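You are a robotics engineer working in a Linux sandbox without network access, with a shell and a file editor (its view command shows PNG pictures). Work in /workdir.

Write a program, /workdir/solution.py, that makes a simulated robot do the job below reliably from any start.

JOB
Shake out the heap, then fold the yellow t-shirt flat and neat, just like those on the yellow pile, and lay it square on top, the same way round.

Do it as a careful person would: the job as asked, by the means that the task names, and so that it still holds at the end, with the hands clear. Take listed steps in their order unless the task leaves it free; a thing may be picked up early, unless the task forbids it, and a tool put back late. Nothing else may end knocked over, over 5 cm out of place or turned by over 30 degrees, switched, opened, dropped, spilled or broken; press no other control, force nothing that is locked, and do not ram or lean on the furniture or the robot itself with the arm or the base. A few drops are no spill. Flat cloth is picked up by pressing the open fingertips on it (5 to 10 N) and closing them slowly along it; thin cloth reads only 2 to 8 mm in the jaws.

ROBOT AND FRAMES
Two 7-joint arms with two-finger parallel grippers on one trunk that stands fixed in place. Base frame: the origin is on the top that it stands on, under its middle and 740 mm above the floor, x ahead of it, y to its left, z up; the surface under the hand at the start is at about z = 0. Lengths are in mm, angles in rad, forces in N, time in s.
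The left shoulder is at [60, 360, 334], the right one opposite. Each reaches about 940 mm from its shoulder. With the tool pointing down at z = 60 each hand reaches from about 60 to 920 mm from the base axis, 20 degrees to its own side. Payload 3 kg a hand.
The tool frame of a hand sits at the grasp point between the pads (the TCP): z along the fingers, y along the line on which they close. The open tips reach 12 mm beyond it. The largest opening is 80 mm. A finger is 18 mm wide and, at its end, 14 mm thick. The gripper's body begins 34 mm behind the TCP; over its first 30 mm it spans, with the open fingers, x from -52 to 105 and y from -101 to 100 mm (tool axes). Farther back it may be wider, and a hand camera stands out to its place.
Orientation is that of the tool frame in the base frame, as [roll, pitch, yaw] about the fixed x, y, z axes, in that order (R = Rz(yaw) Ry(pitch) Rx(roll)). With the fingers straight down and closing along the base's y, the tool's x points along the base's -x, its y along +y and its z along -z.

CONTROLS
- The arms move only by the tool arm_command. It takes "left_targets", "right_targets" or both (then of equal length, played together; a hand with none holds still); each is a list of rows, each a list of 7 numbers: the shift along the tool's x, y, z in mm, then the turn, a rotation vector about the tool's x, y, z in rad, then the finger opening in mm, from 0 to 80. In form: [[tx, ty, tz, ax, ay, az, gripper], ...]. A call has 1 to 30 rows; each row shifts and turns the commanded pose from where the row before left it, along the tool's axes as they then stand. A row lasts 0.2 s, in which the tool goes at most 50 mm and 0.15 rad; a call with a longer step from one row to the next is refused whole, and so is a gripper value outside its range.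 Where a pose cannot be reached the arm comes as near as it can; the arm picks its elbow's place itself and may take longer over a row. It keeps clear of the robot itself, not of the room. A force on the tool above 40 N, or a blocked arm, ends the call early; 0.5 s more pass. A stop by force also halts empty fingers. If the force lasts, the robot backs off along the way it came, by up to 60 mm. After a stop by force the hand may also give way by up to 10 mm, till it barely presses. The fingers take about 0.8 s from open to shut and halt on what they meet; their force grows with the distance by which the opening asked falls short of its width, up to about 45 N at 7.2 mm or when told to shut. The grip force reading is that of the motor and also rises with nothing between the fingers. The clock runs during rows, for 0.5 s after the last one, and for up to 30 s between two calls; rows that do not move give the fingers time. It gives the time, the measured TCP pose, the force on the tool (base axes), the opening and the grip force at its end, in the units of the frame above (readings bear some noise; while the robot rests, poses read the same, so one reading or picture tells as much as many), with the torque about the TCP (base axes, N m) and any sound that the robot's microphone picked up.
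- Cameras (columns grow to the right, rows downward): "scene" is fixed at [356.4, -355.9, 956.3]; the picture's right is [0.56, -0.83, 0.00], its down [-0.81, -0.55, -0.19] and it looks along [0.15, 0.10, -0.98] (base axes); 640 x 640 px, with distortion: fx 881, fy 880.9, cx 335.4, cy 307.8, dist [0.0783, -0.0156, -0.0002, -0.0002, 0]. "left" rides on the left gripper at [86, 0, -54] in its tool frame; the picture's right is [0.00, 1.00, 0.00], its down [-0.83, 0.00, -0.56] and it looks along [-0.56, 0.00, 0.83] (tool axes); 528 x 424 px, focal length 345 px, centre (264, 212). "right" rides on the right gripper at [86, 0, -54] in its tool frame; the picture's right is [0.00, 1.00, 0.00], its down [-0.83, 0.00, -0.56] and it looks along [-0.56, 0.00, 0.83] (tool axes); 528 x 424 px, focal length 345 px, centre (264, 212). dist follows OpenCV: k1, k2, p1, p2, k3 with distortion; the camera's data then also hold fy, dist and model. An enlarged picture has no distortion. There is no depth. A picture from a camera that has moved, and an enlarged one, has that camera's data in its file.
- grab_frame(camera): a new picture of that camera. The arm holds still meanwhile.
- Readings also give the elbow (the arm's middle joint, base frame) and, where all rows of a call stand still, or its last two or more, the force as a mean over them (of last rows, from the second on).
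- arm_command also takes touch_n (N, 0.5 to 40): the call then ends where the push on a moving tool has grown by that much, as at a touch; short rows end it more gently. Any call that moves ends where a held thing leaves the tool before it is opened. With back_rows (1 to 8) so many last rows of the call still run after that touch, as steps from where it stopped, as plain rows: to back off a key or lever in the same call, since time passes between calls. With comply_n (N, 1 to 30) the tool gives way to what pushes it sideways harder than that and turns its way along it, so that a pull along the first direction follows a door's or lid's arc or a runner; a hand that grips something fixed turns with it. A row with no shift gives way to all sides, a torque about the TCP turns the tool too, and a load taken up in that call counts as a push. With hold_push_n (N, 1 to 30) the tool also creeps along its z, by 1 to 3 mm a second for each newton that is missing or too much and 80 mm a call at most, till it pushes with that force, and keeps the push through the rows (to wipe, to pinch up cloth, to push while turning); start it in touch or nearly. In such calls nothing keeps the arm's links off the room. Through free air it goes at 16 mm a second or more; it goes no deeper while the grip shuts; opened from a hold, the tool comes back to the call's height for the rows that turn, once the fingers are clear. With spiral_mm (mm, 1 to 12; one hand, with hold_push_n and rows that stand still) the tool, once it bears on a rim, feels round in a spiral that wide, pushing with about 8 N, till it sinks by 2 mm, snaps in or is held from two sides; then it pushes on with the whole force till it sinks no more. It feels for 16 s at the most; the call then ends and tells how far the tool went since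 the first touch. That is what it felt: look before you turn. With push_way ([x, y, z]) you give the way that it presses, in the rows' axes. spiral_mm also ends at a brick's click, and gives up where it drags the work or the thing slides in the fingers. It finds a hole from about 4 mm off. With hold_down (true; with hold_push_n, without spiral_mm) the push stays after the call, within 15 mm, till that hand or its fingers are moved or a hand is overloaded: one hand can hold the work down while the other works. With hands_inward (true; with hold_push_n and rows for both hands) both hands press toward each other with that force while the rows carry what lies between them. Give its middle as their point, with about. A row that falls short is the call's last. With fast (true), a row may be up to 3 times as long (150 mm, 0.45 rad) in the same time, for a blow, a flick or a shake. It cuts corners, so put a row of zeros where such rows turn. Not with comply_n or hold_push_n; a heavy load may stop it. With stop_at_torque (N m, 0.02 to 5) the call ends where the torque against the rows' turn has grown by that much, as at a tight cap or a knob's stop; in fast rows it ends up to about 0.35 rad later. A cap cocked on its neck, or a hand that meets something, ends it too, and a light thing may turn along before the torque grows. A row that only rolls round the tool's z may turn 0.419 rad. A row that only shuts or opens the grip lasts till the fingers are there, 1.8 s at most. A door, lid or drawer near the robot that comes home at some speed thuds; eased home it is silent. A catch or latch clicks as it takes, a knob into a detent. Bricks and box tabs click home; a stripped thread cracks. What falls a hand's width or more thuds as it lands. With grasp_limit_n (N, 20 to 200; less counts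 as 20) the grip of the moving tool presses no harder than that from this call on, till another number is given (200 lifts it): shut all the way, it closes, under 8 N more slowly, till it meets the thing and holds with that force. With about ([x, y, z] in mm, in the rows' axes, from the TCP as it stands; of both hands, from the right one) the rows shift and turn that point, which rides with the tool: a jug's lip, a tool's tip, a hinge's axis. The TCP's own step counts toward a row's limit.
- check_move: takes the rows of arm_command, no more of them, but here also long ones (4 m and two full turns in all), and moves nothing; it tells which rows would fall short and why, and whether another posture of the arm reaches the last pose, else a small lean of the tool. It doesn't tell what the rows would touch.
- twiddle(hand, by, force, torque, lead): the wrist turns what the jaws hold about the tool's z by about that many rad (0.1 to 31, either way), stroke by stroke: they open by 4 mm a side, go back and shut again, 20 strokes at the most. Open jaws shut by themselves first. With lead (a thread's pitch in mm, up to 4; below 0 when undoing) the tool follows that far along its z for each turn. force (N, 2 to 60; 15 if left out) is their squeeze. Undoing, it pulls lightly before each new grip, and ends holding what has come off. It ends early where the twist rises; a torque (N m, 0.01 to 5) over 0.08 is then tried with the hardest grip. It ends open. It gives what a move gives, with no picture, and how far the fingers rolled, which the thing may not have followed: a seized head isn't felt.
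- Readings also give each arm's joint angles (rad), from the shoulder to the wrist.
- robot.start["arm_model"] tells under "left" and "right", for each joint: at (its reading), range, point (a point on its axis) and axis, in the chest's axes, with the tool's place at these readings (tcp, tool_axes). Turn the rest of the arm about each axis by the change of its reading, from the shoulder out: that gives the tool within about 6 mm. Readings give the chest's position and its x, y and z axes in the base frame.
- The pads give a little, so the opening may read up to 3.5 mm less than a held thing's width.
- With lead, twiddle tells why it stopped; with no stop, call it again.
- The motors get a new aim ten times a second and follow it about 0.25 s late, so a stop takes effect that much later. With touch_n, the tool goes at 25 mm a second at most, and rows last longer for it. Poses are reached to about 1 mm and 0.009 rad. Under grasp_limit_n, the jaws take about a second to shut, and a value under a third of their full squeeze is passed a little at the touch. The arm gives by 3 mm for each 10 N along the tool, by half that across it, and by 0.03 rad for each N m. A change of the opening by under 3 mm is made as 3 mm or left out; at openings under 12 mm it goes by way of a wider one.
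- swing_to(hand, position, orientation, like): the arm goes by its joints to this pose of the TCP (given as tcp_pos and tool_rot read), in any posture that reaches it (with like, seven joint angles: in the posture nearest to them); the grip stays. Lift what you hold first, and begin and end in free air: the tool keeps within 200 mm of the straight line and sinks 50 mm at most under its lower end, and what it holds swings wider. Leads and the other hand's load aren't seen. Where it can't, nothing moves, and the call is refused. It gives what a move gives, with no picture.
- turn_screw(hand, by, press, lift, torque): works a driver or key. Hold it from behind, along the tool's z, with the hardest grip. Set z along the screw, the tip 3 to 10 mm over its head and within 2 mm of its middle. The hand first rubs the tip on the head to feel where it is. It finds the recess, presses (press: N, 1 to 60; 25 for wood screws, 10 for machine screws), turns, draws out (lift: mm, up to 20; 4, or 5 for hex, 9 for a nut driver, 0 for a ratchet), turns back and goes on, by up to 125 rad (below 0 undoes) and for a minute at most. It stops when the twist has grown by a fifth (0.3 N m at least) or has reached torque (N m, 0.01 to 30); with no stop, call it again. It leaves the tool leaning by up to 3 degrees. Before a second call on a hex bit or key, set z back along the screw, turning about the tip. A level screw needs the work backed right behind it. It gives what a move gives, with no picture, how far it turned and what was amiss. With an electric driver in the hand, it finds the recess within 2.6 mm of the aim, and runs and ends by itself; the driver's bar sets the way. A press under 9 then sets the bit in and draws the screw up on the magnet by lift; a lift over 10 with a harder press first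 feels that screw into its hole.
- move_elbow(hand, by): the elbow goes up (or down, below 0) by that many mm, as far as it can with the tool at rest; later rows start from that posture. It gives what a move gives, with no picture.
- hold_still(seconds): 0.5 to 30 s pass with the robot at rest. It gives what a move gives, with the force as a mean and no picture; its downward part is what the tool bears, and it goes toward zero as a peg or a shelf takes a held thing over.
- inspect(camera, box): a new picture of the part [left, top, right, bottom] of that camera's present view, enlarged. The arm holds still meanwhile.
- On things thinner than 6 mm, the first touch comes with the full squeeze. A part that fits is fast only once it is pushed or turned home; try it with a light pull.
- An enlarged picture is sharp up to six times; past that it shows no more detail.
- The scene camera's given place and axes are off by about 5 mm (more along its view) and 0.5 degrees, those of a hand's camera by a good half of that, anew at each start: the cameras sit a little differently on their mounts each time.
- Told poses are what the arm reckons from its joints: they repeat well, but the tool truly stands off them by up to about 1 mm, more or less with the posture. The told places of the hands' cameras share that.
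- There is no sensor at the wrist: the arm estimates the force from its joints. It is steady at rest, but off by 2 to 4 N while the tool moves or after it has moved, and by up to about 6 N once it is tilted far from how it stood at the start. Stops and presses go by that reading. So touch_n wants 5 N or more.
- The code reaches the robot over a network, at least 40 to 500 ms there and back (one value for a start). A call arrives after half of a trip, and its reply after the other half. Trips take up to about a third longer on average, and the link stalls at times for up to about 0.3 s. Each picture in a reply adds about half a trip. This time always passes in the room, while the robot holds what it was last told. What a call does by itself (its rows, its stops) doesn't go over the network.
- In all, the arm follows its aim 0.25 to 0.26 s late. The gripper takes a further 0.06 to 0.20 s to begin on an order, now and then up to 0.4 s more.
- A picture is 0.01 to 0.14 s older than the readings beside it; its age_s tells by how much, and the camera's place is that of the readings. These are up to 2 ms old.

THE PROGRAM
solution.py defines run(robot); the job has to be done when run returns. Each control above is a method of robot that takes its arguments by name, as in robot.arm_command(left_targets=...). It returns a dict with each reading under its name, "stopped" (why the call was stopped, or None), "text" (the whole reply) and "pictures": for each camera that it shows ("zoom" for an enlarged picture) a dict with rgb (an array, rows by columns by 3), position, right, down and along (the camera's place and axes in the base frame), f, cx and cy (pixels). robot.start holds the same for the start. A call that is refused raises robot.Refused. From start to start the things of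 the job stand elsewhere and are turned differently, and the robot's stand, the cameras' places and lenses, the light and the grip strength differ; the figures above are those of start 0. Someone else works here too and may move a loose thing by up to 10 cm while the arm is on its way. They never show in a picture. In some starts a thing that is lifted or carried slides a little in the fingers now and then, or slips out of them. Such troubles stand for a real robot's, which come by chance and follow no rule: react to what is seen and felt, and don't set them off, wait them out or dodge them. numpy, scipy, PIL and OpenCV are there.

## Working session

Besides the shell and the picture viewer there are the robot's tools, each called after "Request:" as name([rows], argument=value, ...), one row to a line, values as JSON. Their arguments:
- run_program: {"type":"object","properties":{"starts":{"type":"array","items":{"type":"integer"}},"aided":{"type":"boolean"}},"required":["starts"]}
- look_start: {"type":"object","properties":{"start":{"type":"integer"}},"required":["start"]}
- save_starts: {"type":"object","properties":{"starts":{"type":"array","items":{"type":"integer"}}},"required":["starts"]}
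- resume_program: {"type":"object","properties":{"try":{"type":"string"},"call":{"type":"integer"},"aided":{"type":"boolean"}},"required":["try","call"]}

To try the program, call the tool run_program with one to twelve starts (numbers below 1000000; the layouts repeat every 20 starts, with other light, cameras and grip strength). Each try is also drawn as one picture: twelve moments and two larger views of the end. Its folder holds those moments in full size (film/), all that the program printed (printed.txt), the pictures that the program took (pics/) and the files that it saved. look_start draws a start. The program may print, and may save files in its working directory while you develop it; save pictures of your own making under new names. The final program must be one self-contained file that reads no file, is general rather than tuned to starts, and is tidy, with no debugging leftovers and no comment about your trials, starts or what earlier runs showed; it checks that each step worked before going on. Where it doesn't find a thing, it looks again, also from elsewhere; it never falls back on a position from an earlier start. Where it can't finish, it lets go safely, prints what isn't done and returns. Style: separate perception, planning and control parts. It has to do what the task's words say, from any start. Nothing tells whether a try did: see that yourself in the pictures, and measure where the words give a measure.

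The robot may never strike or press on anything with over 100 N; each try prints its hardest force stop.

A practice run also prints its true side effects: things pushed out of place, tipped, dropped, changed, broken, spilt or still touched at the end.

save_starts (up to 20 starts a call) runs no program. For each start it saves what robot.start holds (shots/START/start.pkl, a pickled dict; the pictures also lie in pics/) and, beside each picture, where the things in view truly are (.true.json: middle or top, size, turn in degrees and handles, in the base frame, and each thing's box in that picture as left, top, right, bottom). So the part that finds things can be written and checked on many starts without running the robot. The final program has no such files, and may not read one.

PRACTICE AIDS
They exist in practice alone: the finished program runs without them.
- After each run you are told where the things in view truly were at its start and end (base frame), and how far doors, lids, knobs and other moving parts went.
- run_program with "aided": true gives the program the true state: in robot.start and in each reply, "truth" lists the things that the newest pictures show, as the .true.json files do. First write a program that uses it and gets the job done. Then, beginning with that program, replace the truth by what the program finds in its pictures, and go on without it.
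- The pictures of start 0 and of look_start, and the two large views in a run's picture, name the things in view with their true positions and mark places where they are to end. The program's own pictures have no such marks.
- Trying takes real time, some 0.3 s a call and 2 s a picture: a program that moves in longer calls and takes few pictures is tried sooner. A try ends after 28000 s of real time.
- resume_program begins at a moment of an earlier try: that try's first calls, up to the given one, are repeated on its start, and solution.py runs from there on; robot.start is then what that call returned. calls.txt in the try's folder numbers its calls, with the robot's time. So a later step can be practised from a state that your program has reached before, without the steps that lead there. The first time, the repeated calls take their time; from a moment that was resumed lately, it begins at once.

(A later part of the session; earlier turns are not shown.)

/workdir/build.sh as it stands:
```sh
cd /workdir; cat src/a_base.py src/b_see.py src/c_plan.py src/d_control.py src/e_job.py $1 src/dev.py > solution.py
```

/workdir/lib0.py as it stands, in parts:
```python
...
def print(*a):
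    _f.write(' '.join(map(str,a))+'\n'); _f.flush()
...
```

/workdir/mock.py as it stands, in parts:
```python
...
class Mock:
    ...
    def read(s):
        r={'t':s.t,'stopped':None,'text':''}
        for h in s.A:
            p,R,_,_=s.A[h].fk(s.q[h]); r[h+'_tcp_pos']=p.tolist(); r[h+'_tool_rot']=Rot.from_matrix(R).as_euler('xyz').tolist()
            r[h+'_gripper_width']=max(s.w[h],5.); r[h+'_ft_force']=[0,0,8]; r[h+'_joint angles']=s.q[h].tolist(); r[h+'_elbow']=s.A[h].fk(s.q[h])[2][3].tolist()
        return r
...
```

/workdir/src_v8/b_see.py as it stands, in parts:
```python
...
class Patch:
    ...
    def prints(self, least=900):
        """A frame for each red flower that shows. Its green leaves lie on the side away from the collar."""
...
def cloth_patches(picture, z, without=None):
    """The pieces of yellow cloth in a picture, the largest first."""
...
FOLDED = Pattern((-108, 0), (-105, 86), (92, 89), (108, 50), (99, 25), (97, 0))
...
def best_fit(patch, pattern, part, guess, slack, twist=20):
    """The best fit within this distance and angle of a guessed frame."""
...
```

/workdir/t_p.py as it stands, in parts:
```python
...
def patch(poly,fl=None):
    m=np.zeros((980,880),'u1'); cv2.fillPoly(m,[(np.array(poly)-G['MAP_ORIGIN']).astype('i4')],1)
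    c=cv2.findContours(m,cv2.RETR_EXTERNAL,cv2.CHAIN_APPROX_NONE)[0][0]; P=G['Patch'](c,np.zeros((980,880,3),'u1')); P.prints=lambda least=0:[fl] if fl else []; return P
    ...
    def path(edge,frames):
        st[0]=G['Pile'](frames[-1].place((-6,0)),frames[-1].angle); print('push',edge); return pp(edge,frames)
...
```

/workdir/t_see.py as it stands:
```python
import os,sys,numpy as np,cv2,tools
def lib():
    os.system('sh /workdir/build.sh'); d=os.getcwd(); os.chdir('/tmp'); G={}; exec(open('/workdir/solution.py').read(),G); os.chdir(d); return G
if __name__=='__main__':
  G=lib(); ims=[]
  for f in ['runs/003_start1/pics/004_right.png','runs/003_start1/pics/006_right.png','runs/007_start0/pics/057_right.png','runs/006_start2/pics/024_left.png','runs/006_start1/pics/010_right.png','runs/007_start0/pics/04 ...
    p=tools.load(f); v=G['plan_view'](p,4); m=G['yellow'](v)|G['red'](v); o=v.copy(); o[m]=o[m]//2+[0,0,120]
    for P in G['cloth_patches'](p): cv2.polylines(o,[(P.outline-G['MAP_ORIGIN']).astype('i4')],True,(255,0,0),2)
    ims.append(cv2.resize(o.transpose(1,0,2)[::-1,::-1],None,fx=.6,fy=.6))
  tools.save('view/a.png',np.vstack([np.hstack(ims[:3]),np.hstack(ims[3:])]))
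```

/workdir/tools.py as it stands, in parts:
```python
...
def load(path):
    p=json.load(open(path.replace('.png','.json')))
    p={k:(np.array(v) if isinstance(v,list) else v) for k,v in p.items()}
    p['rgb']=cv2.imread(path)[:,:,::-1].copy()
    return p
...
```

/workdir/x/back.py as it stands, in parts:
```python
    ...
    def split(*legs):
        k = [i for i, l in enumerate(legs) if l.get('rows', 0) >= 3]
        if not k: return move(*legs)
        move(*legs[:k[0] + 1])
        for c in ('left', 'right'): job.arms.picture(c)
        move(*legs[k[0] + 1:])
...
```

```bash
cd /workdir; cat > /tmp/q.py <<'E'
import sys,re,glob; sys.path.insert(0,'/workdir')
import numpy as np,tools
from t_see import lib
G=lib(); G['note']=lambda *a:None; globals().update({k:v for k,v in G.items() if not k.startswith('__')})
for d in sorted(glob.glob('runs/02[6-9]*')):
    L=open(d+'/log.txt').read().split('\n')
    for i,l in enumerate(L):
        if l.startswith('look stacked'):
            n=int(re.match(r' #(\d+)',L[i-1]).group(1)); f=glob.glob(d+'/pics/%03d_right.png'%n)
            if not f: f=sorted(glob.glob(d+'/pics/*_right.png'))[-1:]
            p=tools.load(f[0]); home=[x for x in L[:i] if x.startswith('pile [[[')][-1]
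            fits=[best_fit(patch,FOLDED,FOLDED.along<np.inf,fl,30) for patch in cloth_patches(p,45) for fl in patch.prints()]
            print(f[0],home,[(x.origin.round(),round(x.angle,1),round(x.quality,2)) for x in fits])
E
python3 /tmp/q.py | sed 's/np.float64//g'; grep -h -B6 -A1 "no room" runs/029*/log.txt | grep "plan\|grips\|STEP\|length" | cut -c1-190 | head -60
```

```text
runs/028_start42/pics/161_right.png pile [[[247 -580] 6.96 0.95]] [(array([ 249., -582.]), 5.1, (0.71))]
runs/029_start55/pics/251_right.png pile [[[159 -599] -3.86 0.96]] [(array([ 165., -608.]), -8.4, (0.7))]
runs/029_start57/pics/213_right.png pile [[[104 -566] -3.90 0.95]] [(array([ 288., -113.]), 115.2, (0.6)), (array([ 118., -554.]), -4.6, (0.56))]
runs/029_start58/pics/296_right.png pile [[[116 -588] -5.79 0.95]] [(array([ 127., -585.]), -1.0, (0.62))]
runs/029_start60/pics/202_right.png pile [[[189 -585] -6.53 0.96]] [(array([ 195., -596.]), -15.1, (0.64))]
runs/029_start61/pics/138_right.png pile [[[240 -603] 4.61 0.95]] [(array([ 253., -614.]), -4.6, (0.64))]
runs/029_start62/pics/264_right.png pile [[[249 -579] 7.20 0.96]] [(array([ 252., -577.]), 12.0, (0.83))]
length 427
grips {right:[287 -171 15.17 -13.58 -6.00 0.00]}
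  plan 10 strain [0.54 0.00 2.25 0.00] at 8 lean [15.79]
length 419
grips {right:[284 -185 15.90 -19.77 -12.00 0.00]}
  plan 10 strain [0.65 0.00 1.51 0.00] at 8 lean [21]
length 415
grips {right:[287 -188 15.90 -13.41 -12.00 0.00]}
  plan 10 strain [0.71 0.00 1.59 0.00] at 8 lean [21]
grips {left:[499 -293 16.78 -132 -22 0.00] right:[372 -374 16.48 36 18.00 0.00]}
  plan 18 strain [0.00 0.61 1.34 0.29 0.00 0.00 0.70] at 16 lean [6.41 7.42]
length 425
grips {right:[274 -210 15.17 -35 6.00 0.00]}
  plan 10 strain [1.33 0.00 0.30 0.00] at 8 lean [17.49]
length 413
grips {right:[288 -192 15.17 -36 -6.00 0.00]}
  plan 10 strain [0.79 0.00 2.82 0.00] at 8 lean [18.52]
length 406
grips {right:[291 -194 15.17 -31 -6.00 0.00]}
  plan 10 strain [0.73 0.00 2.54 0.00] at 8 lean [18.35]
length 389
grips {right:[319 -202 15.17 -23 -6.00 0.00]}
  plan 10 strain [0.49 0.00 1.36 0.00] at 8 lean [14.37]
length 428
grips {right:[288 -173 15.17 -31 -6.00 0.00]}
  plan 10 strain [0.65 0.00 2.36 0.00] at 8 lean [16.04]
grips {left:[503 -296 16.78 -130 -22 0.00] right:[374 -380 16.48 38 18.00 0.00]}
  plan 18 strain [0.00 0.66 1.34 0.27 0.00 0.00 0.67] at 16 lean [5.70 6.63]
length 422
grips {right:[293 -165 15.17 -32 -6.00 0.00]}
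  plan 10 strain [0.55 0.00 1.40 0.00] at 8 lean [13.88]
```

```bash
cd /workdir && wc -l src/*.py && cat src/a_base.py
```

```text
  112 src/a_base.py
  269 src/b_see.py
  356 src/c_plan.py
  165 src/d_control.py
   34 src/dev.py
  242 src/e_job.py
 1178 total
"""Shakes out the yellow t-shirt, folds it and lays it on the yellow pile.

The shirt is hung up by its tips until a hem corner and the opposite sleeve are found. It is then held
at a shoulder and the hem, shaken, and laid face down with that side folded in. The other side and the
lower half are folded over it, and the packet is turned face up and carried to the pile. Every step
begins with a look at what the one before it left. Lengths are in mm, angles in degrees.
"""
from contextlib import suppress
from itertools import cycle, product

import cv2
import numpy as np
from scipy.ndimage import map_coordinates
from scipy.optimize import minimize
from scipy.spatial.transform import Rotation


class Setback(Exception):
    """A step did not work; the hands let go and the work begins anew."""


class Miss(Setback):
    """A pinch caught nothing, and the cloth still lies as it did."""


# ---------------------------------------------------------------- geometry

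HANDS = ("left", "right")
FINGERS_DOWN = np.diag([-1.0, 1.0, -1.0])


def norm(v):
    return np.linalg.norm(v, axis=-1)


def unit(v):
    v = np.asarray(v, float)
    return v / np.maximum(norm(v), 1e-9)[..., None]


def square_to(axes, v):
    """The direction of the part of v that is square to these unit vectors."""
    return unit(v - (v * axes).sum(-1)[..., None] * axes)


def heading(v):
    return float(np.degrees(np.arctan2(v[1], v[0])))


def direction(degrees):
    return np.array([np.cos(np.radians(degrees)), np.sin(np.radians(degrees))])


def turning(degrees):
    return np.column_stack([direction(degrees), direction(degrees + 90)])


def wrap(degrees, period=360.0):
    return (degrees + period / 2) % period - period / 2


class Frame:
    """Axes on the table: the first ("along") points toward a shirt's collar, the second ("across") to the left of it."""

    def __init__(self, origin, angle):
        self.origin, self.angle = np.array(origin, float), float(angle)

    def way(self, local):
        return np.asarray(local, float) @ turning(self.angle).T

    def place(self, local):
        return self.way(local) + self.origin

    def local(self, points):
        return (np.asarray(points, float) - self.origin) @ turning(self.angle)


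def pose(xy, z, yaw, pitch=0.0, roll=0.0):
    """A hand's pose. With all angles 0 the fingers point down, close along y and the camera is on
    the -x side; pitch leans the fingers toward the camera's side, roll toward the hand's left."""
    return np.array([xy[0], xy[1], z, yaw, pitch, roll], float)


def moved(p, xy=(0.0, 0.0), z=0.0):
    return p + [xy[0], xy[1], z, 0, 0, 0]


def tipped(p, way, degrees):
    """The pose with its fingers swung toward this way, about a level axis."""
    swing = Rotation.from_rotvec(np.radians(degrees) * np.array([way[1], -way[0], 0]))
    yaw, pitch, roll = (swing * Rotation.from_euler("ZYX", p[3:], degrees=True)).as_euler("ZYX", degrees=True)
    return pose(p, p[2], p[3] + wrap(yaw - p[3]), pitch, roll)


def tool_axes(p):
    return Rotation.from_euler("ZYX", p[..., 3:], degrees=True).as_matrix() @ FINGERS_DOWN


def backed(p, distance):
    return p - np.pad(distance * tool_axes(p)[:, 2], (0, 3))


def table_height(p):
    """The height of the TCP at which the fingertips, leaning as in this pose, meet the bare table."""
    lean = np.radians(p[4])
    return 12.3 * np.cos(lean) + 9 * abs(np.sin(lean))


def touching(point, level, yaw, pitch, roll=0.0):
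    """The pose in which the fingertips meet a surface of this height round this point."""
    p = pose(point + direction(yaw) * 8 * np.sin(np.radians(pitch)), level, yaw, pitch, roll)
    return moved(p, z=table_height(p))
```

```bash
cd /workdir && cat src/b_see.py
```

```text
# ---------------------------------------------------------------- perception

MAP_X, MAP_Y = (-120, 760), (-820, 160)
MAP_ORIGIN = np.array([MAP_X[0], MAP_Y[0]], float)


def plan_view(picture, z):
    """The picture laid out on the plane at height z: one pixel a millimetre, column = x, row = y."""
    x, y = np.meshgrid(np.arange(*MAP_X), np.arange(*MAP_Y))
    rays = np.dstack([x, y, np.full(x.shape, z)]) - picture["position"]
    scale = picture["f"] / np.maximum(rays @ picture["along"], 1e-6)
    u, v = picture["cx"] + scale * (rays @ picture["right"]), picture["cy"] + scale * (rays @ picture["down"])
    return cv2.remap(np.ascontiguousarray(picture["rgb"]), u.astype("f4"), v.astype("f4"), cv2.INTER_LINEAR)


def disc(radius):
    return cv2.getStructuringElement(cv2.MORPH_ELLIPSE, (2 * radius + 1, 2 * radius + 1))


def points_of(mask):
    return np.argwhere(mask)[:, ::-1] + MAP_ORIGIN


def channels(view):
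    return cv2.split(cv2.GaussianBlur(view, (0, 0), 0.8).astype("f4") + 1)


def yellow(view):
    r, g, b = channels(view)
    return ((np.minimum(r, g) - b) / np.maximum(r, g) > 0.3) & (r > 0.9 * g) & (g > 18)


def red(view):
    r, g, b = channels(view)
    return (r > 1.7 * g) & (r > 1.7 * b) & (r > 35)


class Patch:
    """A connected piece of yellow cloth in a plan view."""

    def __init__(self, contour, view):
        self.view = view
        self.mask = cv2.drawContours(np.zeros(view.shape[:2], "u1"), [contour], 0, 1, -1)
        self.inside = points_of(self.mask)
        self.area = len(self.inside)
        self.outline = contour[:, 0] + MAP_ORIGIN
        self.rim = self.outline[::3]
        self.normals = unit(np.roll(self.outline, 7, 0) - np.roll(self.outline, -7, 0))[::3, ::-1] * [1, -1]

    def near(self, point):
        return self.inside[norm(self.inside - point) < 40]

    def inward(self, point):
        """The direction from an outline point into the cloth."""
        return unit(self.near(point).mean(0) - point)

    def farthest_from(self, point):
        return self.outline[norm(self.outline - point).argmax()]

    def extreme(self, way):
        return self.outline[(self.outline @ way).argmax()]

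    def corners(self):
        return cv2.approxPolyDP(cv2.convexHull(self.outline.astype("f4")), 6, True)[:, 0]

    def prints(self, least=900):
        """A frame for each red flower that shows. Its green leaves lie on the side away from the collar."""
        blooms = cv2.morphologyEx((red(self.view) * self.mask).astype("u1"), cv2.MORPH_CLOSE, disc(4))
        _, _, stats, centres = cv2.connectedComponentsWithStats(blooms)
        r, g, _ = channels(self.view)
        greenness, frames = (g / r)[self.mask > 0], []
        for centre in centres[1:][stats[1:, cv2.CC_STAT_AREA] > least] + MAP_ORIGIN:
            round_it = norm(self.inside - centre) < 58
            weights = round_it * np.maximum(0, greenness - np.median(greenness[round_it]) - 0.08)
            frames.append(Frame(centre, heading(weights @ (centre - self.inside))))
        return frames


def cloth_patches(picture, z, without=None):
    """The pieces of yellow cloth in a picture, the largest first."""
    view = plan_view(picture, z)
    mask = (yellow(view) | red(view)).astype("u1")
    if without is not None:
        mask[without > 0] = 0
    mask = cv2.morphologyEx(cv2.morphologyEx(mask, cv2.MORPH_CLOSE, disc(2)), cv2.MORPH_OPEN, disc(3))
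    contours, _ = cv2.findContours(mask, cv2.RETR_EXTERNAL, cv2.CHAIN_APPROX_NONE)
    return [Patch(c, view) for c in sorted(contours, key=cv2.contourArea, reverse=True) if cv2.contourArea(c) > 8000]


def polyline(corners, step):
    """Evenly spaced points along a line of corners, and the normals to its right."""
    points, normals = [], []
    for a, b in zip(corners[:-1], corners[1:]):
        count = max(1, round(norm(b - a) / step))
        points += [a + (b - a) * (k + 0.5) / count for k in range(count)]
        normals += [unit(b - a)[::-1] * [1, -1]] * count
    return np.array(points), np.array(normals)


class Pattern:
    """An outline that is the same on both sides, given by its left half from the lower end to the collar."""

    def __init__(self, *half):
        half = np.array(half, float)
        self.corners = np.vstack([half * [1, -1], half[-2::-1]])
        self.points, self.normals = polyline(self.corners, 6)
        self.along, self.across = self.points.T
        self.middle = (half[0] + half[-1]) / 2


FLAT = Pattern((0, 0), (0, 150), (255, 152), (242, 192), (331, 247), (427, 50), (416, 25), (414, 0))
FOLDED = Pattern((-108, 0), (-105, 86), (92, 89), (108, 50), (99, 25), (97, 0))
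FAR_PART = FLAT.across < 60
BODY_PART = FAR_PART & ((FLAT.along < 200) | (FLAT.across > -75))
FAR_SLEEVE, FAR_HEM = FLAT.corners[4], FLAT.corners[1]
NECKLINE = np.array([(-14, -10), (-30, -7), (-45, 3), (-58, 17), (-66, 33)], float)  # from the collar's tip, on the front


class Fit(Frame):
    """A pattern, or the part of it that shows, laid over a patch of cloth."""

    def __init__(self, patch, pattern, part, middle, angle):
        self.patch, self.pattern = patch, pattern
        for tolerance in (16, 12, 10, 8, 7, 7):
            super().__init__(middle - turning(angle) @ pattern.middle, angle)
            points, normals = self.place(pattern.points), self.way(pattern.normals)
            targets, gaps = self.gaps()
            weights = np.exp(-0.5 * (gaps / tolerance) ** 2) * part
            rates = np.column_stack([normals, ((points - middle) * normals[:, ::-1] * [1, -1]).sum(1) / 200])
            step = np.linalg.solve((rates.T * weights) @ rates + np.eye(3), (rates.T * weights) @ ((targets - points) * normals).sum(1))
            middle, angle = middle + step[:2], angle + np.degrees(step[2] / 200)
        self.matches = np.exp(-0.5 * (gaps / 9) ** 2)
        self.quality = self.matches[part].mean()

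    def gaps(self):
        """For each pattern point, the nearest outline point that faces the same way, and how far off it is."""
        turned_away = self.way(self.pattern.normals) @ self.patch.normals.T < 0.8
        distances = norm(self.place(self.pattern.points)[:, None] - self.patch.rim) + 1000 * turned_away
        return self.patch.rim[distances.argmin(1)], distances.min(1)


def best_fit(patch, pattern, part, guess, slack, twist=20):
    """The best fit within this distance and angle of a guessed frame."""
    fits, middle = [], guess.place(pattern.middle)
    for angle in guess.angle + np.arange(-twist, twist + 1, 4):
        frame = Frame(middle, angle)
        points = frame.place(pattern.points[part] - pattern.middle)
        i, j = np.nonzero(frame.way(pattern.normals[part]) @ patch.normals.T > 0.95)
        votes, xs, ys = np.histogram2d(*(patch.rim[j] - points[i]).T, bins=slack // 2, range=[(-slack, slack)] * 2)
        x, y = np.unravel_index(cv2.GaussianBlur(votes, (0, 0), 1.5).argmax(), votes.shape)
        fits.append(Fit(patch, pattern, part, middle + (xs[x] + 2, ys[y] + 2), angle))
    return max(fits, key=lambda fit: fit.quality)


def diagonal_shirt(patch, hem, sleeve, side):
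    """The shirt, if it lies stretched from this hem corner (on its left for side 1, else -1) to the opposite sleeve."""
    angle = heading(sleeve - hem) + 50 * side
    part = (side * FLAT.across > -60) & (FLAT.along > 20)
    shirt = best_fit(patch, FLAT, part, Frame(hem - turning(angle) @ (10, 145 * side), angle), 50)
    note('diag', side, shirt.origin, shirt.angle, shirt.quality, shirt.matches[part & (FLAT.along > 385)].mean())
    return shirt if shirt.quality > 0.6 and shirt.matches[part & (FLAT.along > 385)].mean() > 0.58 else None


def outermost(frame, patch, way, low, high):
    """The outline point, in this frame, that lies farthest one way, of those from low to high on the other axis."""
    rim = frame.local(patch.outline)
    sideways = rim @ np.abs(way)[::-1]
    rim = rim[(low < sideways) & (sideways < high)]
    if not len(rim):
        raise Setback("the shirt's edge is not where it should be")
    return rim[(rim @ way).argmax()]


def collar_tip(shirt):
    return outermost(shirt, shirt.patch, (1, 0), -85, -5)


def shows_front(shirt):
    """Whether the flower shows, or the dark line of the deeper neckline that only the front has."""
    light = cv2.GaussianBlur(shirt.patch.view[..., :2].astype("f4").sum(2), (0, 0), 0.7)
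    starts = collar_tip(shirt) + np.array(list(product(range(-8, 13), range(-12, 9))))[:, None]
    darkness = []
    for twist in (-10, 0, 10):
        points, normals = polyline(NECKLINE @ turning(twist).T, 2)
        inner, line, outer = (map_coordinates(light, (shirt.place(starts + points + aside * normals) - MAP_ORIGIN).T[::-1], order=1)
                              for aside in (-3.5, 0, 3.5))
        darkness.append(np.clip(np.minimum(inner, outer) / (line + 1) - 1, -0.05, 0.12).mean(0).max())
    note('neckline', round(1000 * max(darkness)), 'red', int((red(shirt.patch.view) * shirt.patch.mask).sum()))
    return max(darkness) > 0.057 or bool(shirt.patch.prints(least=100))


class Lay:
    """The shirt as it lies with its left side folded in."""

    def __init__(self, patch, guess):
        self.shirt = shirt = best_fit(patch, FLAT, FAR_PART, guess, 70)
        note('fit', guess.local(shirt.origin), shirt.angle, shirt.quality)
        if shirt.quality < 0.45:
            raise Setback("the shirt does not lie flat")
        self.flatness = shirt.matches[BODY_PART].mean()
        self.sleeve, self.hem = patch.extreme(shirt.way((0.35, -1))), patch.extreme(shirt.way((-1, -1)))
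        self.sleeve_off, self.hem_off = shirt.place(FAR_SLEEVE) - self.sleeve, shirt.place(FAR_HEM) - self.hem
        along, across = np.array([outermost(shirt, patch, (0, 1), a - 12, a + 12) for a in range(30, 381, 50)]).T
        self.fold = np.poly1d(np.polyfit(along, across, 1))
        self.crooked = np.abs(across - self.fold(along)).max()
        note('edge', across, 'body', self.flatness, 'sleeve', norm(self.sleeve_off), 'hem', norm(self.hem_off), 'crooked', self.crooked)


class Packet(Frame):
    """A folded shirt as a rectangle round the frame's origin; its collar points about this way."""

    def __init__(self, patch, about):
        core = cv2.morphologyEx(patch.mask, cv2.MORPH_OPEN, disc(25))
        centre, _, angle = cv2.minAreaRect(points_of(core if core.any() else patch.mask).astype("f4"))
        super().__init__(centre, about + wrap(angle - about, 90))
        along, across = self.local(patch.outline).T
        if np.ptp(along) < 120 or np.ptp(across) < 120:
            raise Setback("the shirt is no packet")
        right, left = (np.median(across[(side * across > 0) & (abs(along) < 0.35 * np.ptp(along))]) for side in (-1, 1))
        fold, top = np.median(along[(along < 0) & (abs(across) < 0.3 * np.ptp(across))]), along.max()
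        self.origin = self.place(((fold + top) / 2, (left + right) / 2))
        self.length, self.width = top - fold, left - right
        self.sticks_out = max(fold - along.min(), across.max() - left, right - across.min())
        self.fullness = patch.area / (self.length * self.width)
        note('packet', self.origin, self.angle, 'size', self.length, self.width, 'out', self.sticks_out, 'full', self.fullness)


def end_corners(packet, patch, along, across):
    """For each hand, a point this far inside its corner of the end that is not the collar's."""
    return {h: patch.extreme(packet.way((-1, side))) + packet.way((along, -side * across)) for h, side in zip(HANDS, (-1, 1))}


class Pile(Frame):
    """The top one of the folded shirts, round its middle."""
    TOP = 42.0
    SIZE = np.array([229.0, 189.0])

    def corners(self):
        return self.place([(-110, -90), (115, -90), (115, 92), (-110, 92)])

    def box(self):
        low, high = self.corners().min(0), self.corners().max(0)
        return low[0], high[0], low[1], high[1], self.TOP

    def hides(self, picture, z):
        """What the pile covers of that picture's plan view at height z."""
        eye = picture["position"]
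        shadow = [eye[:2] + (self.corners() - eye[:2]) * (eye[2] - z) / (eye[2] - h) for h in (0, self.TOP)]
        mask = np.zeros((MAP_Y[1] - MAP_Y[0], MAP_X[1] - MAP_X[0]), "u1")
        return cv2.dilate(cv2.fillConvexPoly(mask, cv2.convexHull((np.vstack(shadow) - MAP_ORIGIN).astype("i4")), 1), disc(10))


def find_pile(picture):
    fits = [best_fit(patch, FOLDED, FOLDED.along < np.inf, flower, 16)
            for patch in cloth_patches(picture, Pile.TOP - 2) for flower in patch.prints()]
    best = max(fits, key=lambda fit: fit.quality, default=None)
    note('pile', [(f.origin, f.angle, f.quality) for f in fits])
    return Pile(best.origin, best.angle) if best and best.quality > 0.6 else None


def find_stacked(picture, aim):
    """The flower that lies nearest to this frame, and how far the cloth under it reaches beyond a pile that lies there."""
    flowers = [(flower, patch) for patch in cloth_patches(picture, Pile.TOP + 20) for flower in patch.prints()]
    if not flowers:
        raise Setback("the packet's front does not show")
    flower, patch = min(flowers, key=lambda found: norm(found[0].origin - aim.origin))
    return flower, (np.abs(aim.local(patch.outline)) - Pile.SIZE / 2).max()
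```

```bash
cd /workdir && cat src/c_plan.py
```

```text
# ---------------------------------------------------------------- planning

SHOULDER = {"left": np.array([60.0, 360.0, 334.0]), "right": np.array([60.0, -360.0, 334.0])}
SURVEY = pose((430, -240), 500, 0, 34)
PILE_VIEWS = (pose((250, -550), 380, 0, 34), pose((300, -620), 520, 0, 26))
PARK = pose((480, 230), 420, -30)
POSTURES = {"left": [0.3, -0.38, 0.0, 2.24, 0.0, 1.28, -0.22], "right": [0.11, -0.14, 0.11, 1.76, 0.15, 2.09, 0.25]}
# What stands round the free part of the table: x from, x to, y from, y to, height.
SURROUNDINGS = np.array([(740, 900, -900, 400, 900), (528, 740, -175, 250, 40), (542, 740, -175, 250, 80),
                         (557, 740, -175, 250, 130), (575, 740, -175, 250, 270), (105, 370, 28, 260, 28),
                         (-100, 95, 45, 260, 110), (-60, 55, -55, 55, 140), (452, 640, -740, -522, 40),
                         (-60, 135, -440, -280, 400)], float)
# The corners of a hand's body, then its fingertips; and balls (x, y, z, radius) that fill hand and wrist. Tool axes.
HAND_POINTS = np.array([(x, y, z) for z in (-34, -80) for x, y in ((105, 25), (105, -25), (32, 100), (32, -100), (-32, 100),
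                                                                    (-32, -100), (-52, 0), (0, 50), (0, -50))]
                       + [(x, y, 10) for x in (-9, 9) for y in (-32, 32)], float)
HAND_BALLS = np.array([(0, 0, -260, 42), (0, 0, -207, 45), (0, 0, -160, 47), (0, 0, -115, 42), (0, -68, -66, 30),
                       (0, 0, -66, 40), (0, 68, -66, 30), (82, 0, -56, 24)], float)
UPPER_ARM, FOREARM = 326.0, 393.0
WRIST_MIDDLE = {"left": -45.0, "right": 45.0}
ELBOW_OUT = {"left": 0.3, "right": 0.0}
TRAVEL_HEIGHT = 300.0

LAY = Frame((450, -378), 125)  # where the open shirt is laid, from the middle of its hem
TURNED = Frame((320, -352), 30)  # where the packet is laid face up, from the middle of its cross fold
ASIDE = Frame((440, -335), 5)  # the middle of a packet that is taken back from the pile
WIDTH = 186.0  # of the folded shirt
LENGTH = 220.0  # from the collar's tips to the cross fold
# From the middle of the shirt to a side fold, by the distance from the hem. The lower half, which ends
# up underneath, is a little narrower: it stays hidden, and its wider flaps stay shut when the packet hangs.
SIDE_FOLD = np.poly1d([0.036, 83.5])
PATS = [(-40, -62), (-40, 0), (-40, 62), (0, 35), (0, -35), (35, -62), (35, 62)]  # from the middle of the packet
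SHOULDER_HOLD, HEM_HOLD = 100.0, 72.0  # from the middle of the shirt to the pinches that make that fold


def on_tool(poses, points):
    return poses[:, None, :3] + points @ tool_axes(poses).transpose(0, 2, 1)


def arm_shape(hand, poses):
    """For each pose: how far the wrist is from the shoulder, and balls that stand for the arm with its elbow up."""
    shoulder, fingers = SHOULDER[hand], tool_axes(poses)[:, :, 2]
    flange = poses[:, :3] - 207 * fingers
    radial = unit((flange - shoulder) * [1, 1, 0])
    toward = straight = square_to(fingers, radial)
    side = np.cross([0, 0, 1], radial)
    aloft = [0, 0, 1] + ELBOW_OUT[hand] * side
    for _ in range(3):
        out = square_to(fingers, toward)
        wrist = flange - 88 * out
        span, way = norm(wrist - shoulder)[:, None], unit(wrist - shoulder)
        part = np.clip((UPPER_ARM ** 2 - FOREARM ** 2 + span ** 2) / (2 * span), -UPPER_ARM, UPPER_ARM)
        height, up = np.sqrt(UPPER_ARM ** 2 - part ** 2), square_to(way, aloft)
        elbow = shoulder + part * way + height * up
        toward = flange - elbow - 82 * unit(height * way + (span - part) * up)
        toward += straight * np.maximum(0, 50 - (toward * straight).sum(1))[:, None]
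    bulge = wrist - 88 * np.sign(shoulder[1]) * np.cross(out, fingers)
    links = np.concatenate([np.linspace(shoulder - 70 * side, shoulder + 70 * side, 3, axis=1), np.linspace(shoulder, elbow, 4, axis=1)[:, 1:],
                            np.linspace(elbow, wrist, 6, axis=1)[:, 1:], np.linspace(bulge, bulge + 0.4 * (elbow - wrist), 3, axis=1),
                            on_tool(poses, HAND_BALLS[:, :3])], axis=1)
    return span[:, 0], links


ARM_RADII = np.array([62] * 6 + [58, 55, 52, 50, 50, 47, 38, 30] + list(HAND_BALLS[:, 3]))


def arm_gap(left, right):
    return (norm(left[..., :, None, :] - right[..., None, :, :]) - ARM_RADII[:, None] - ARM_RADII).min((-1, -2))


class Planner:
    """Chooses hand poses that the arms reach and that keep clear of the room and of each other.
    A strain is how much of a safety margin a pose uses up; at 1 nothing of it is left."""

    def __init__(self):
        self.pile = None

    def own_strain(self, hand, poses):
        span, links = arm_shape(hand, poses)
        x, y, z = np.hstack([links[:, 9:16], on_tool(poses, HAND_POINTS)]).transpose(2, 0, 1)
        boxes = np.vstack([SURROUNDINGS] + ([self.pile.box()] if self.pile else [])).T[:, :, None, None]
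        room = np.max([boxes[0] - x, x - boxes[1], boxes[2] - y, y - boxes[3], z - boxes[4]], axis=0).min(0)
        room[:, :7] -= ARM_RADII[9:16]
        room = np.minimum(room.min(1), z[:, :-4].min(1))
        return np.maximum(0, np.column_stack([(275 - span) / 45, (span - 675) / 32, (12 - room) / 13])), links

    @staticmethod
    def pair_strain(left, right):
        return np.maximum(0, (62 - arm_gap(left, right)) / 54)

    def pinches(self, wishes, level=2.0):
        """Grips for wishes (point, heading to close along, liked yaw or None) by hand; and their cost."""
        best = {}
        for hand, (point, closing, liked) in wishes.items():
            bearing = heading(point - SHOULDER[hand][:2])
            middle, poses, costs = bearing + WRIST_MIDDLE[hand], [], []
            for swerve, half_turn, pitch in product(range(-75, 91, 15), (0, 180), range(-36, 37, 6)):
                yaw = middle + wrap(closing - 90 + swerve + half_turn - middle)
                if abs(yaw - middle) < 152 and (liked is None or abs(yaw - liked) < 95):
                    poses.append(touching(point, level, yaw, pitch))
                    costs.append(abs(swerve) + 0.5 * abs(pitch) + 0.3 * abs(yaw - (bearing if liked is None else liked)))
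            strain, links = self.own_strain(hand, np.array(poses))
            costs = costs + 80 * (strain ** 2).sum(1) + 1000 * (strain.max(1) > 1)
            order = np.argsort(costs)[:50]
            best[hand] = np.array(poses)[order], costs[order], links[order]
        if len(best) == 2:
            strain = self.pair_strain(best["left"][2][:, None], best["right"][2][None])
            costs = best["left"][1][:, None] + best["right"][1] + 80 * strain ** 2 + 1000 * (strain > 1)
            picks = dict(zip(HANDS, np.unravel_index(costs.argmin(), costs.shape)))
        else:
            picks = {h: 0 for h in best}
        if costs.min() > 1000:
            raise Setback("no way to reach %s" % [np.round(wish[0]).tolist() for wish in wishes.values()])
        return {h: best[h][0][k] for h, k in picks.items()}, costs.min()

    def side_by_side(self, frame, points, level, lean, scoop=0.0):
        """Grips close together that shut along this frame, moved along it as far as the left arm's reach calls for.
        The right hand leans this much away from its base. At a thick edge, the scoop angle sets the outer fingers down on the table."""
        for swerve, shift in [(0, 0), (6, 0)] + [(12, shift) for shift in range(0, 50, 5)]:
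            left, right = (points[h] + frame.way((shift, 0)) for h in HANDS)
            grips = dict(left=touching(left, level, frame.angle - 270 + swerve, -22, -scoop),
                         right=touching(right, level, frame.angle - 90, lean, scoop))
            if self.own_strain("left", grips["left"][None])[0].max() < 0.8:
                return grips
        raise Setback("the left hand cannot reach its corner")

    def pats(self, frame, spots, level):
        """Legs that press the right hand's open fingertips down to this level on both sides of each spot."""
        legs = []
        for spot in spots:
            low = self.pinches({"right": (frame.place(spot), frame.angle, frame.angle - 90)}, level)[0]["right"]
            high = moved(low, z=45)
            legs += [dict(right=high, speed=400, open=80, exact=True), *steady([dict(right=low, speed=120), dict(right=low, rows=2), dict(right=high)])]
        return legs

    def tracks(self, now, opening, legs):
        """Poses and finger openings, row by row, for legs: poses by hand, with 'speed' in mm/s,
        'rows' at least, 'open' in mm, and 'exact' or 'steady' where the hands may not lean to make room
        at the leg's end or on the way there."""
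        hands = [h for h in HANDS if any(h in leg for leg in legs)]
        track, openings, exact = {h: [now[h]] for h in HANDS}, {h: [opening[h]] for h in hands}, []
        for leg in legs:
            change = {h: leg[h] - track[h][-1] if h in leg else np.zeros(6) for h in HANDS}
            step = leg.get("speed", 240.0) * 0.2
            turn = np.clip(step / 6, 8, 18)
            count = int(np.ceil(max(leg.get("rows", 1), *(max(norm(c[:3]) / step, norm(c[3:]) / turn) for c in change.values()))))
            for h in HANDS:
                track[h] += [track[h][-1] + change[h] * k / count for k in range(1, count + 1)]
            for h in hands:
                openings[h] += [leg["open"] if h in leg and "open" in leg else openings[h][-1]] * count
            exact += ["steady" in leg] * (count - 1) + ["steady" in leg or "exact" in leg]
        return self.leant({h: np.array(t[1:]) for h, t in track.items()}, hands, np.array(exact)), {h: o[1:] for h, o in openings.items()}

    def leant(self, track, hands, exact):
        """The tracks of these hands, leant smoothly and no more than reach and room call for."""
        shape = (len(exact), len(hands), 2)
        resting = {h: arm_shape(h, track[h])[1] for h in HANDS if h not in hands}

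        def poses(leans):
            return {h: track[h] + np.pad(leans[:, k], ((0, 0), (4, 0))) for k, h in enumerate(hands)}

        def strains(leans):
            own = {h: self.own_strain(h, p) for h, p in poses(leans).items()}
            links = dict(resting, **{h: o[1] for h, o in own.items()})
            return np.column_stack([o[0] for o in own.values()] + [self.pair_strain(links["left"], links["right"])])

        def cost(flat):
            leans = flat.reshape(shape)
            strain = 4000 * (strains(leans) ** 2).sum(1)
            nudges = 0.02 * np.eye(2 * len(hands)).reshape(-1, *shape[1:])
            slope = np.column_stack([(4000 * (strains(leans + n) ** 2).sum(1) - strain) / 0.02 for n in nudges]).reshape(shape)
            steps = np.diff(leans, axis=0, prepend=0)
            slope += 2 * leans - 2 * 15 * np.diff(steps, axis=0, append=0)
            return strain.sum() + (leans ** 2).sum() + 15 * (steps ** 2).sum(), slope.ravel()

        leans = np.zeros(shape)
        if strains(leans)[~exact].any():
            limits = np.repeat(np.where(exact, 0.0, 55.0), 2 * len(hands))
            leans = minimize(cost, leans.ravel(), jac=True, method="L-BFGS-B", bounds=list(zip(-limits, limits)),
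                             options=dict(maxiter=40, ftol=1e-4)).x.reshape(shape)
        worst = strains(leans)
        worst[:, -1] *= 0.7
        note('  plan', len(exact), 'strain', worst.max(0), 'at', worst.max(1).argmax(), 'lean', np.abs(leans).max((0, 2)))
        if worst[2:].max(initial=0) > 1.3:
            raise Setback("no room for the arms")
        return poses(leans)

    def carry(self, source, levels, target, length, inset):
        """A grip on a packet's cross fold, and legs that peel the packet up by it and lay it into another frame.
        The fingers trail behind the hand, or the corners would swing under. Sideways the hand keeps one lean from
        first to last, the least that the arm needs: a change would set the packet askew."""
        plans, forward = [], (source.way((1, 0)), target.way((1, 0)))
        for trail, pitch in product((20, 14, 8), range(0, 43, 3)):
            spot = source.place((inset - length / 2, 0))
            grip, upright = (touching(spot, levels[0] + 8, source.angle - 90, pitch, scoop) for scoop in (9.0, 0.0))
            lift = [tipped(moved(upright, forward[0] * min(1.4 * rise, 185), rise), forward[0], -min(20, rise / 3)) for rise in (16, 40, 80, 120, 200)]
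            lay = [tipped(touching(target.place((HOLD - length / 2 + back, 0)), levels[1] + 14 + rise, target.angle - 90, pitch),
                          forward[1], -trail * min(1, rise / length)) for back, rise in laying(length - HOLD, DRAG)]
            hanging = [pose(p, TRAVEL_HEIGHT, *p[3:]) for p in (lift[-1], lay[0])]
            legs = ([dict(right=p) for p in lift + hanging[:1]] + route("right", *hanging, speed=200) + [dict(right=lay[0]), dict(right=lay[0], rows=4)]
                    + [dict(right=p, speed=130) for p in lay[1:]])
            off = moved(lay[-1], -24 * forward[1], 50)
            strains = self.own_strain("right", np.array([grip, off] + [leg["right"] for leg in legs]))[0]
            plans.append((max(strains.max(), 0.8), pitch - 2 * trail, grip, steady(legs), strains))
        strain, pitch, grip, legs, strains = min(plans, key=lambda plan: plan[:2])
        note('carry plan', strain, pitch, grip, legs[-8]['right'], legs[-1]['right'], strains.argmax(0), strains.max(0))
        if strain > 1.25:
            raise Setback("no way to carry the packet")
        return {"right": grip}, legs


HOLD = 26.0  # from a packet's cross fold to the fingers that have gathered it
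DRAG = 45.0


def laying(length, drag):
    """How far back from its end, and how high, a hand goes that lays down what hangs this long and drags it straight."""
    return [(min(share, 1) * (length + 10) + drag * share ** 0.5, share * length) for share in (1.08, 0.92, 0.6, 0.4, 0.2, 0.08, 0.0)]


def steady(legs):
    return [dict(leg, steady=True) for leg in legs]


def raised(poses, z, **options):
    return dict({h: moved(p, z=z) for h, p in poses.items()}, **options)


def shaking(leg, stroke):
    high = {h: leg[h] for h in HANDS if h in leg}
    low = raised(high, -stroke)
    return [dict(low, speed=745), low, dict(high, speed=745), high] * 2


def route(hand, start, goal, speed=600, **options):
    """Legs that take a hand round its shoulder to a pose, turning early."""
    centre = SHOULDER[hand][:2]
    polar = np.array([[heading(p[:2] - centre), norm(p[:2] - centre)] for p in (start, goal)])
    legs = []
    for share in (1 / 3, 2 / 3, 1):
        bearing, radius = polar[0] + share * (polar[1] - polar[0])
        p = start + min(1, 1.5 * share) * (goal - start)
        p[:2] = centre + radius * direction(bearing)
        legs.append({hand: p, "speed": speed, **options})
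    return legs


def line_heading(pair):
    return 90 + wrap(heading((pair["left"] - pair["right"])[:2]) - 90)


def hoisting(grips, top, speed=350, shift=(0, 0)):
    """Legs that lift cloth with both hands and turn it about their middle into a pair of poses."""
    legs = [dict({h: moved(p, shift, 180) for h, p in grips.items()}, speed=speed)]
    pairs = legs[0], top
    axes, spans = [line_heading(pair) for pair in pairs], [norm((pair["left"] - pair["right"])[:2]) for pair in pairs]
    count = 1 + int(abs(axes[1] - axes[0]) / 20)
    for share in np.arange(1, count + 1) / count:
        left, right = (pairs[0][h] + share * (top[h] - pairs[0][h]) for h in HANDS)
        middle, half = (left[:2] + right[:2]) / 2, direction(np.interp(share, (0, 1), axes)) * np.interp(share, (0, 1), spans) / 2
        left[:2], right[:2] = middle + half, middle - half
        legs.append(dict(left=left, right=right, speed=speed))
    return legs


def tip_wish(cloth, tip, inset):
    inward = cloth.inward(tip)
    return tip + inset * inward, heading(inward) + 90, None


def trailing_path(grips):
    """Hangs the cloth from the right hand, shakes it, and trails it down in a line that ends at the far right."""
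    top, line = dict(right=pose((340, -130), 640, 35, -10), speed=500), Frame((560, -430), 127)
    start = pose(line.place((500, 0)), 530, 35)
    return [raised(grips, 220, speed=400), top, *shaking(top, 145), dict(right=start, speed=300), dict(right=start, rows=2),
            dict(right=pose(line.place((40, 0)), 40, 0), speed=300), dict(right=pose(line.origin, 25, 0))]


def spreading_path(grips):
    """Hangs the cloth between two tips, shakes it, and lays it down trailing away from the robot."""
    line, span = Frame((265, -228), 115), min(norm((grips["left"] - grips["right"])[:2]), 485)
    turn = line.angle - line_heading(grips)
    yaws = dict(left=np.clip(grips["left"][3] + turn, -110, -20), right=np.clip(grips["right"][3] + turn, -70, 110))

    def pair(out, z, **options):
        return dict({h: pose(line.place((side * span / 2, -out)), z, yaws[h]) for h, side in zip(HANDS, (1, -1))}, **options)

    return hoisting(grips, pair(150, 450)) + shaking(pair(150, 450), 120) + [pair(295, 320), pair(295, 320, rows=2), pair(100, 127), pair(0, 30)]


def turning_path(grips, hem_across, span):
    """Shakes the shirt, which hangs from a shoulder (left hand) and a point of the hem this far from its middle,
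    and lays it down turned over. The side beyond the hands falls on top as a fold."""
    turn = LAY.angle - line_heading(grips)

    def pair(z, back, tip=0.0, **options):
        left, right = SHOULDER_HOLD - back, max(hem_across - back, -165)
        length = np.sqrt(span ** 2 - (left - right) ** 2)
        places = dict(left=(max(388, 12 + length), left), right=(max(388 - length, 12), right))
        return dict({h: tipped(pose(LAY.place(places[h]), z, grips[h][3] + turn), LAY.way((0, -1)), tip * (h == "left")) for h in HANDS}, **options)

    top = pair(530, 215)
    return [top, *shaking(top, 120), pair(400, 400), pair(400, 400, rows=3), pair(328, 395), pair(292, 317), pair(245, 250),
            pair(185, 160, 5), pair(125, 88, 10), pair(65, 33, 15), pair(24, 0, 15, speed=150)]


def arch(grips, way, travels, rise):
    """Poses that take each grip in an arch this way by its travel, to land a little higher; and how far along each is."""
    for share in np.array([6, 15, 30, 45, 60, 75, 90, 105, 120, 135, 150, 162, 172, 180, 180]) / 180:
        out, up = (1 - np.cos(np.pi * share)) / 2, 0.9 * np.sin(np.pi * share)
        yield share, {h: moved(p, way * travels[h] * out, (travels[h] / 2 + 8) * up + rise * share) for h, p in grips.items()}


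def far_fold(lay, inset):
    """For each hand: where to pinch the far side, how to pull it smooth, and how far to take it over.
    Most of the pull slides the whole shirt, and the near fold with it."""
    shirt, pull = lay.shirt, min(norm(lay.sleeve_off), 35)
    points = dict(left=lay.sleeve + shirt.way((-13, 9 + inset)), right=lay.hem + shirt.way((16, inset)))
    pulls = dict(left=pull * unit(lay.sleeve_off), right=np.zeros(2))
    ends = {h: shirt.local(points[h] + pulls[h]) for h in HANDS}
    return points, pulls, {h: max(40, 2 * (lay.fold(along) - 0.75 * pull - 2 * SIDE_FOLD(along) - across)) for h, (along, across) in ends.items()}


def side_folding_path(grips, way, pulls, travels):
    """Draws each grip aside by its pull, which smooths the cloth, and folds it over."""
    legs = []
    for share, poses in arch({h: moved(p, pulls[h]) for h, p in grips.items()}, way, travels, 12):
        poses = {h: tipped(pose(p, p[2], p[3], p[4] * max(0, 1 - 2 * share)), -way, 18 * max(0, 2 * share - 1)) for h, p in poses.items()}
        legs.append(dict(poses, speed=260 if legs else 100))
    return legs


def halving_path(grips, strip, travels):
    """Takes the hem over to the collar. Both hands bow and lean away from the right arm's base as they pass it."""
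    legs, lack = [], max(0, 250 - (grips["right"][:2] - SHOULDER["right"][:2]) @ strip.way((0, -1)))
    for share, poses in arch(grips, strip.way((1, 0)), travels, 24):
        away = np.sin(np.pi * share ** 2)
        leans = dict(left=5 * share ** 2 - 9 * away, right=7 * away - share ** 2)
        legs.append(dict({h: pose(p[:2] + strip.way((0, -lack * away)), p[2], p[3], p[4] + leans[h]) for h, p in poses.items()},
                         speed=260 if legs else 100))
    return steady(legs)


def flipping_path(grips, length):
    """Hangs the packet from the ends of its cross fold and lays it down with its other side up."""
    turn, span = TURNED.angle + 90 - line_heading(grips), norm((grips["left"] - grips["right"])[:2]) + 3

    def pair(back, rise, **options):
        return dict({h: pose(TURNED.place((back + 18, side * span / 2)), 28 + rise, grips[h][3] + turn, grips[h][4])
                     for h, side in zip(HANDS, (1, -1))}, **options)

    first, *rest = laying(length - 18, 15)
    hoist = hoisting(grips, pair(120, length + 30), 220, 35 * direction(line_heading(grips)))
    return steady(hoist + [pair(*first), pair(*first, rows=3)] + [pair(*step, speed=150) for step in rest])
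```

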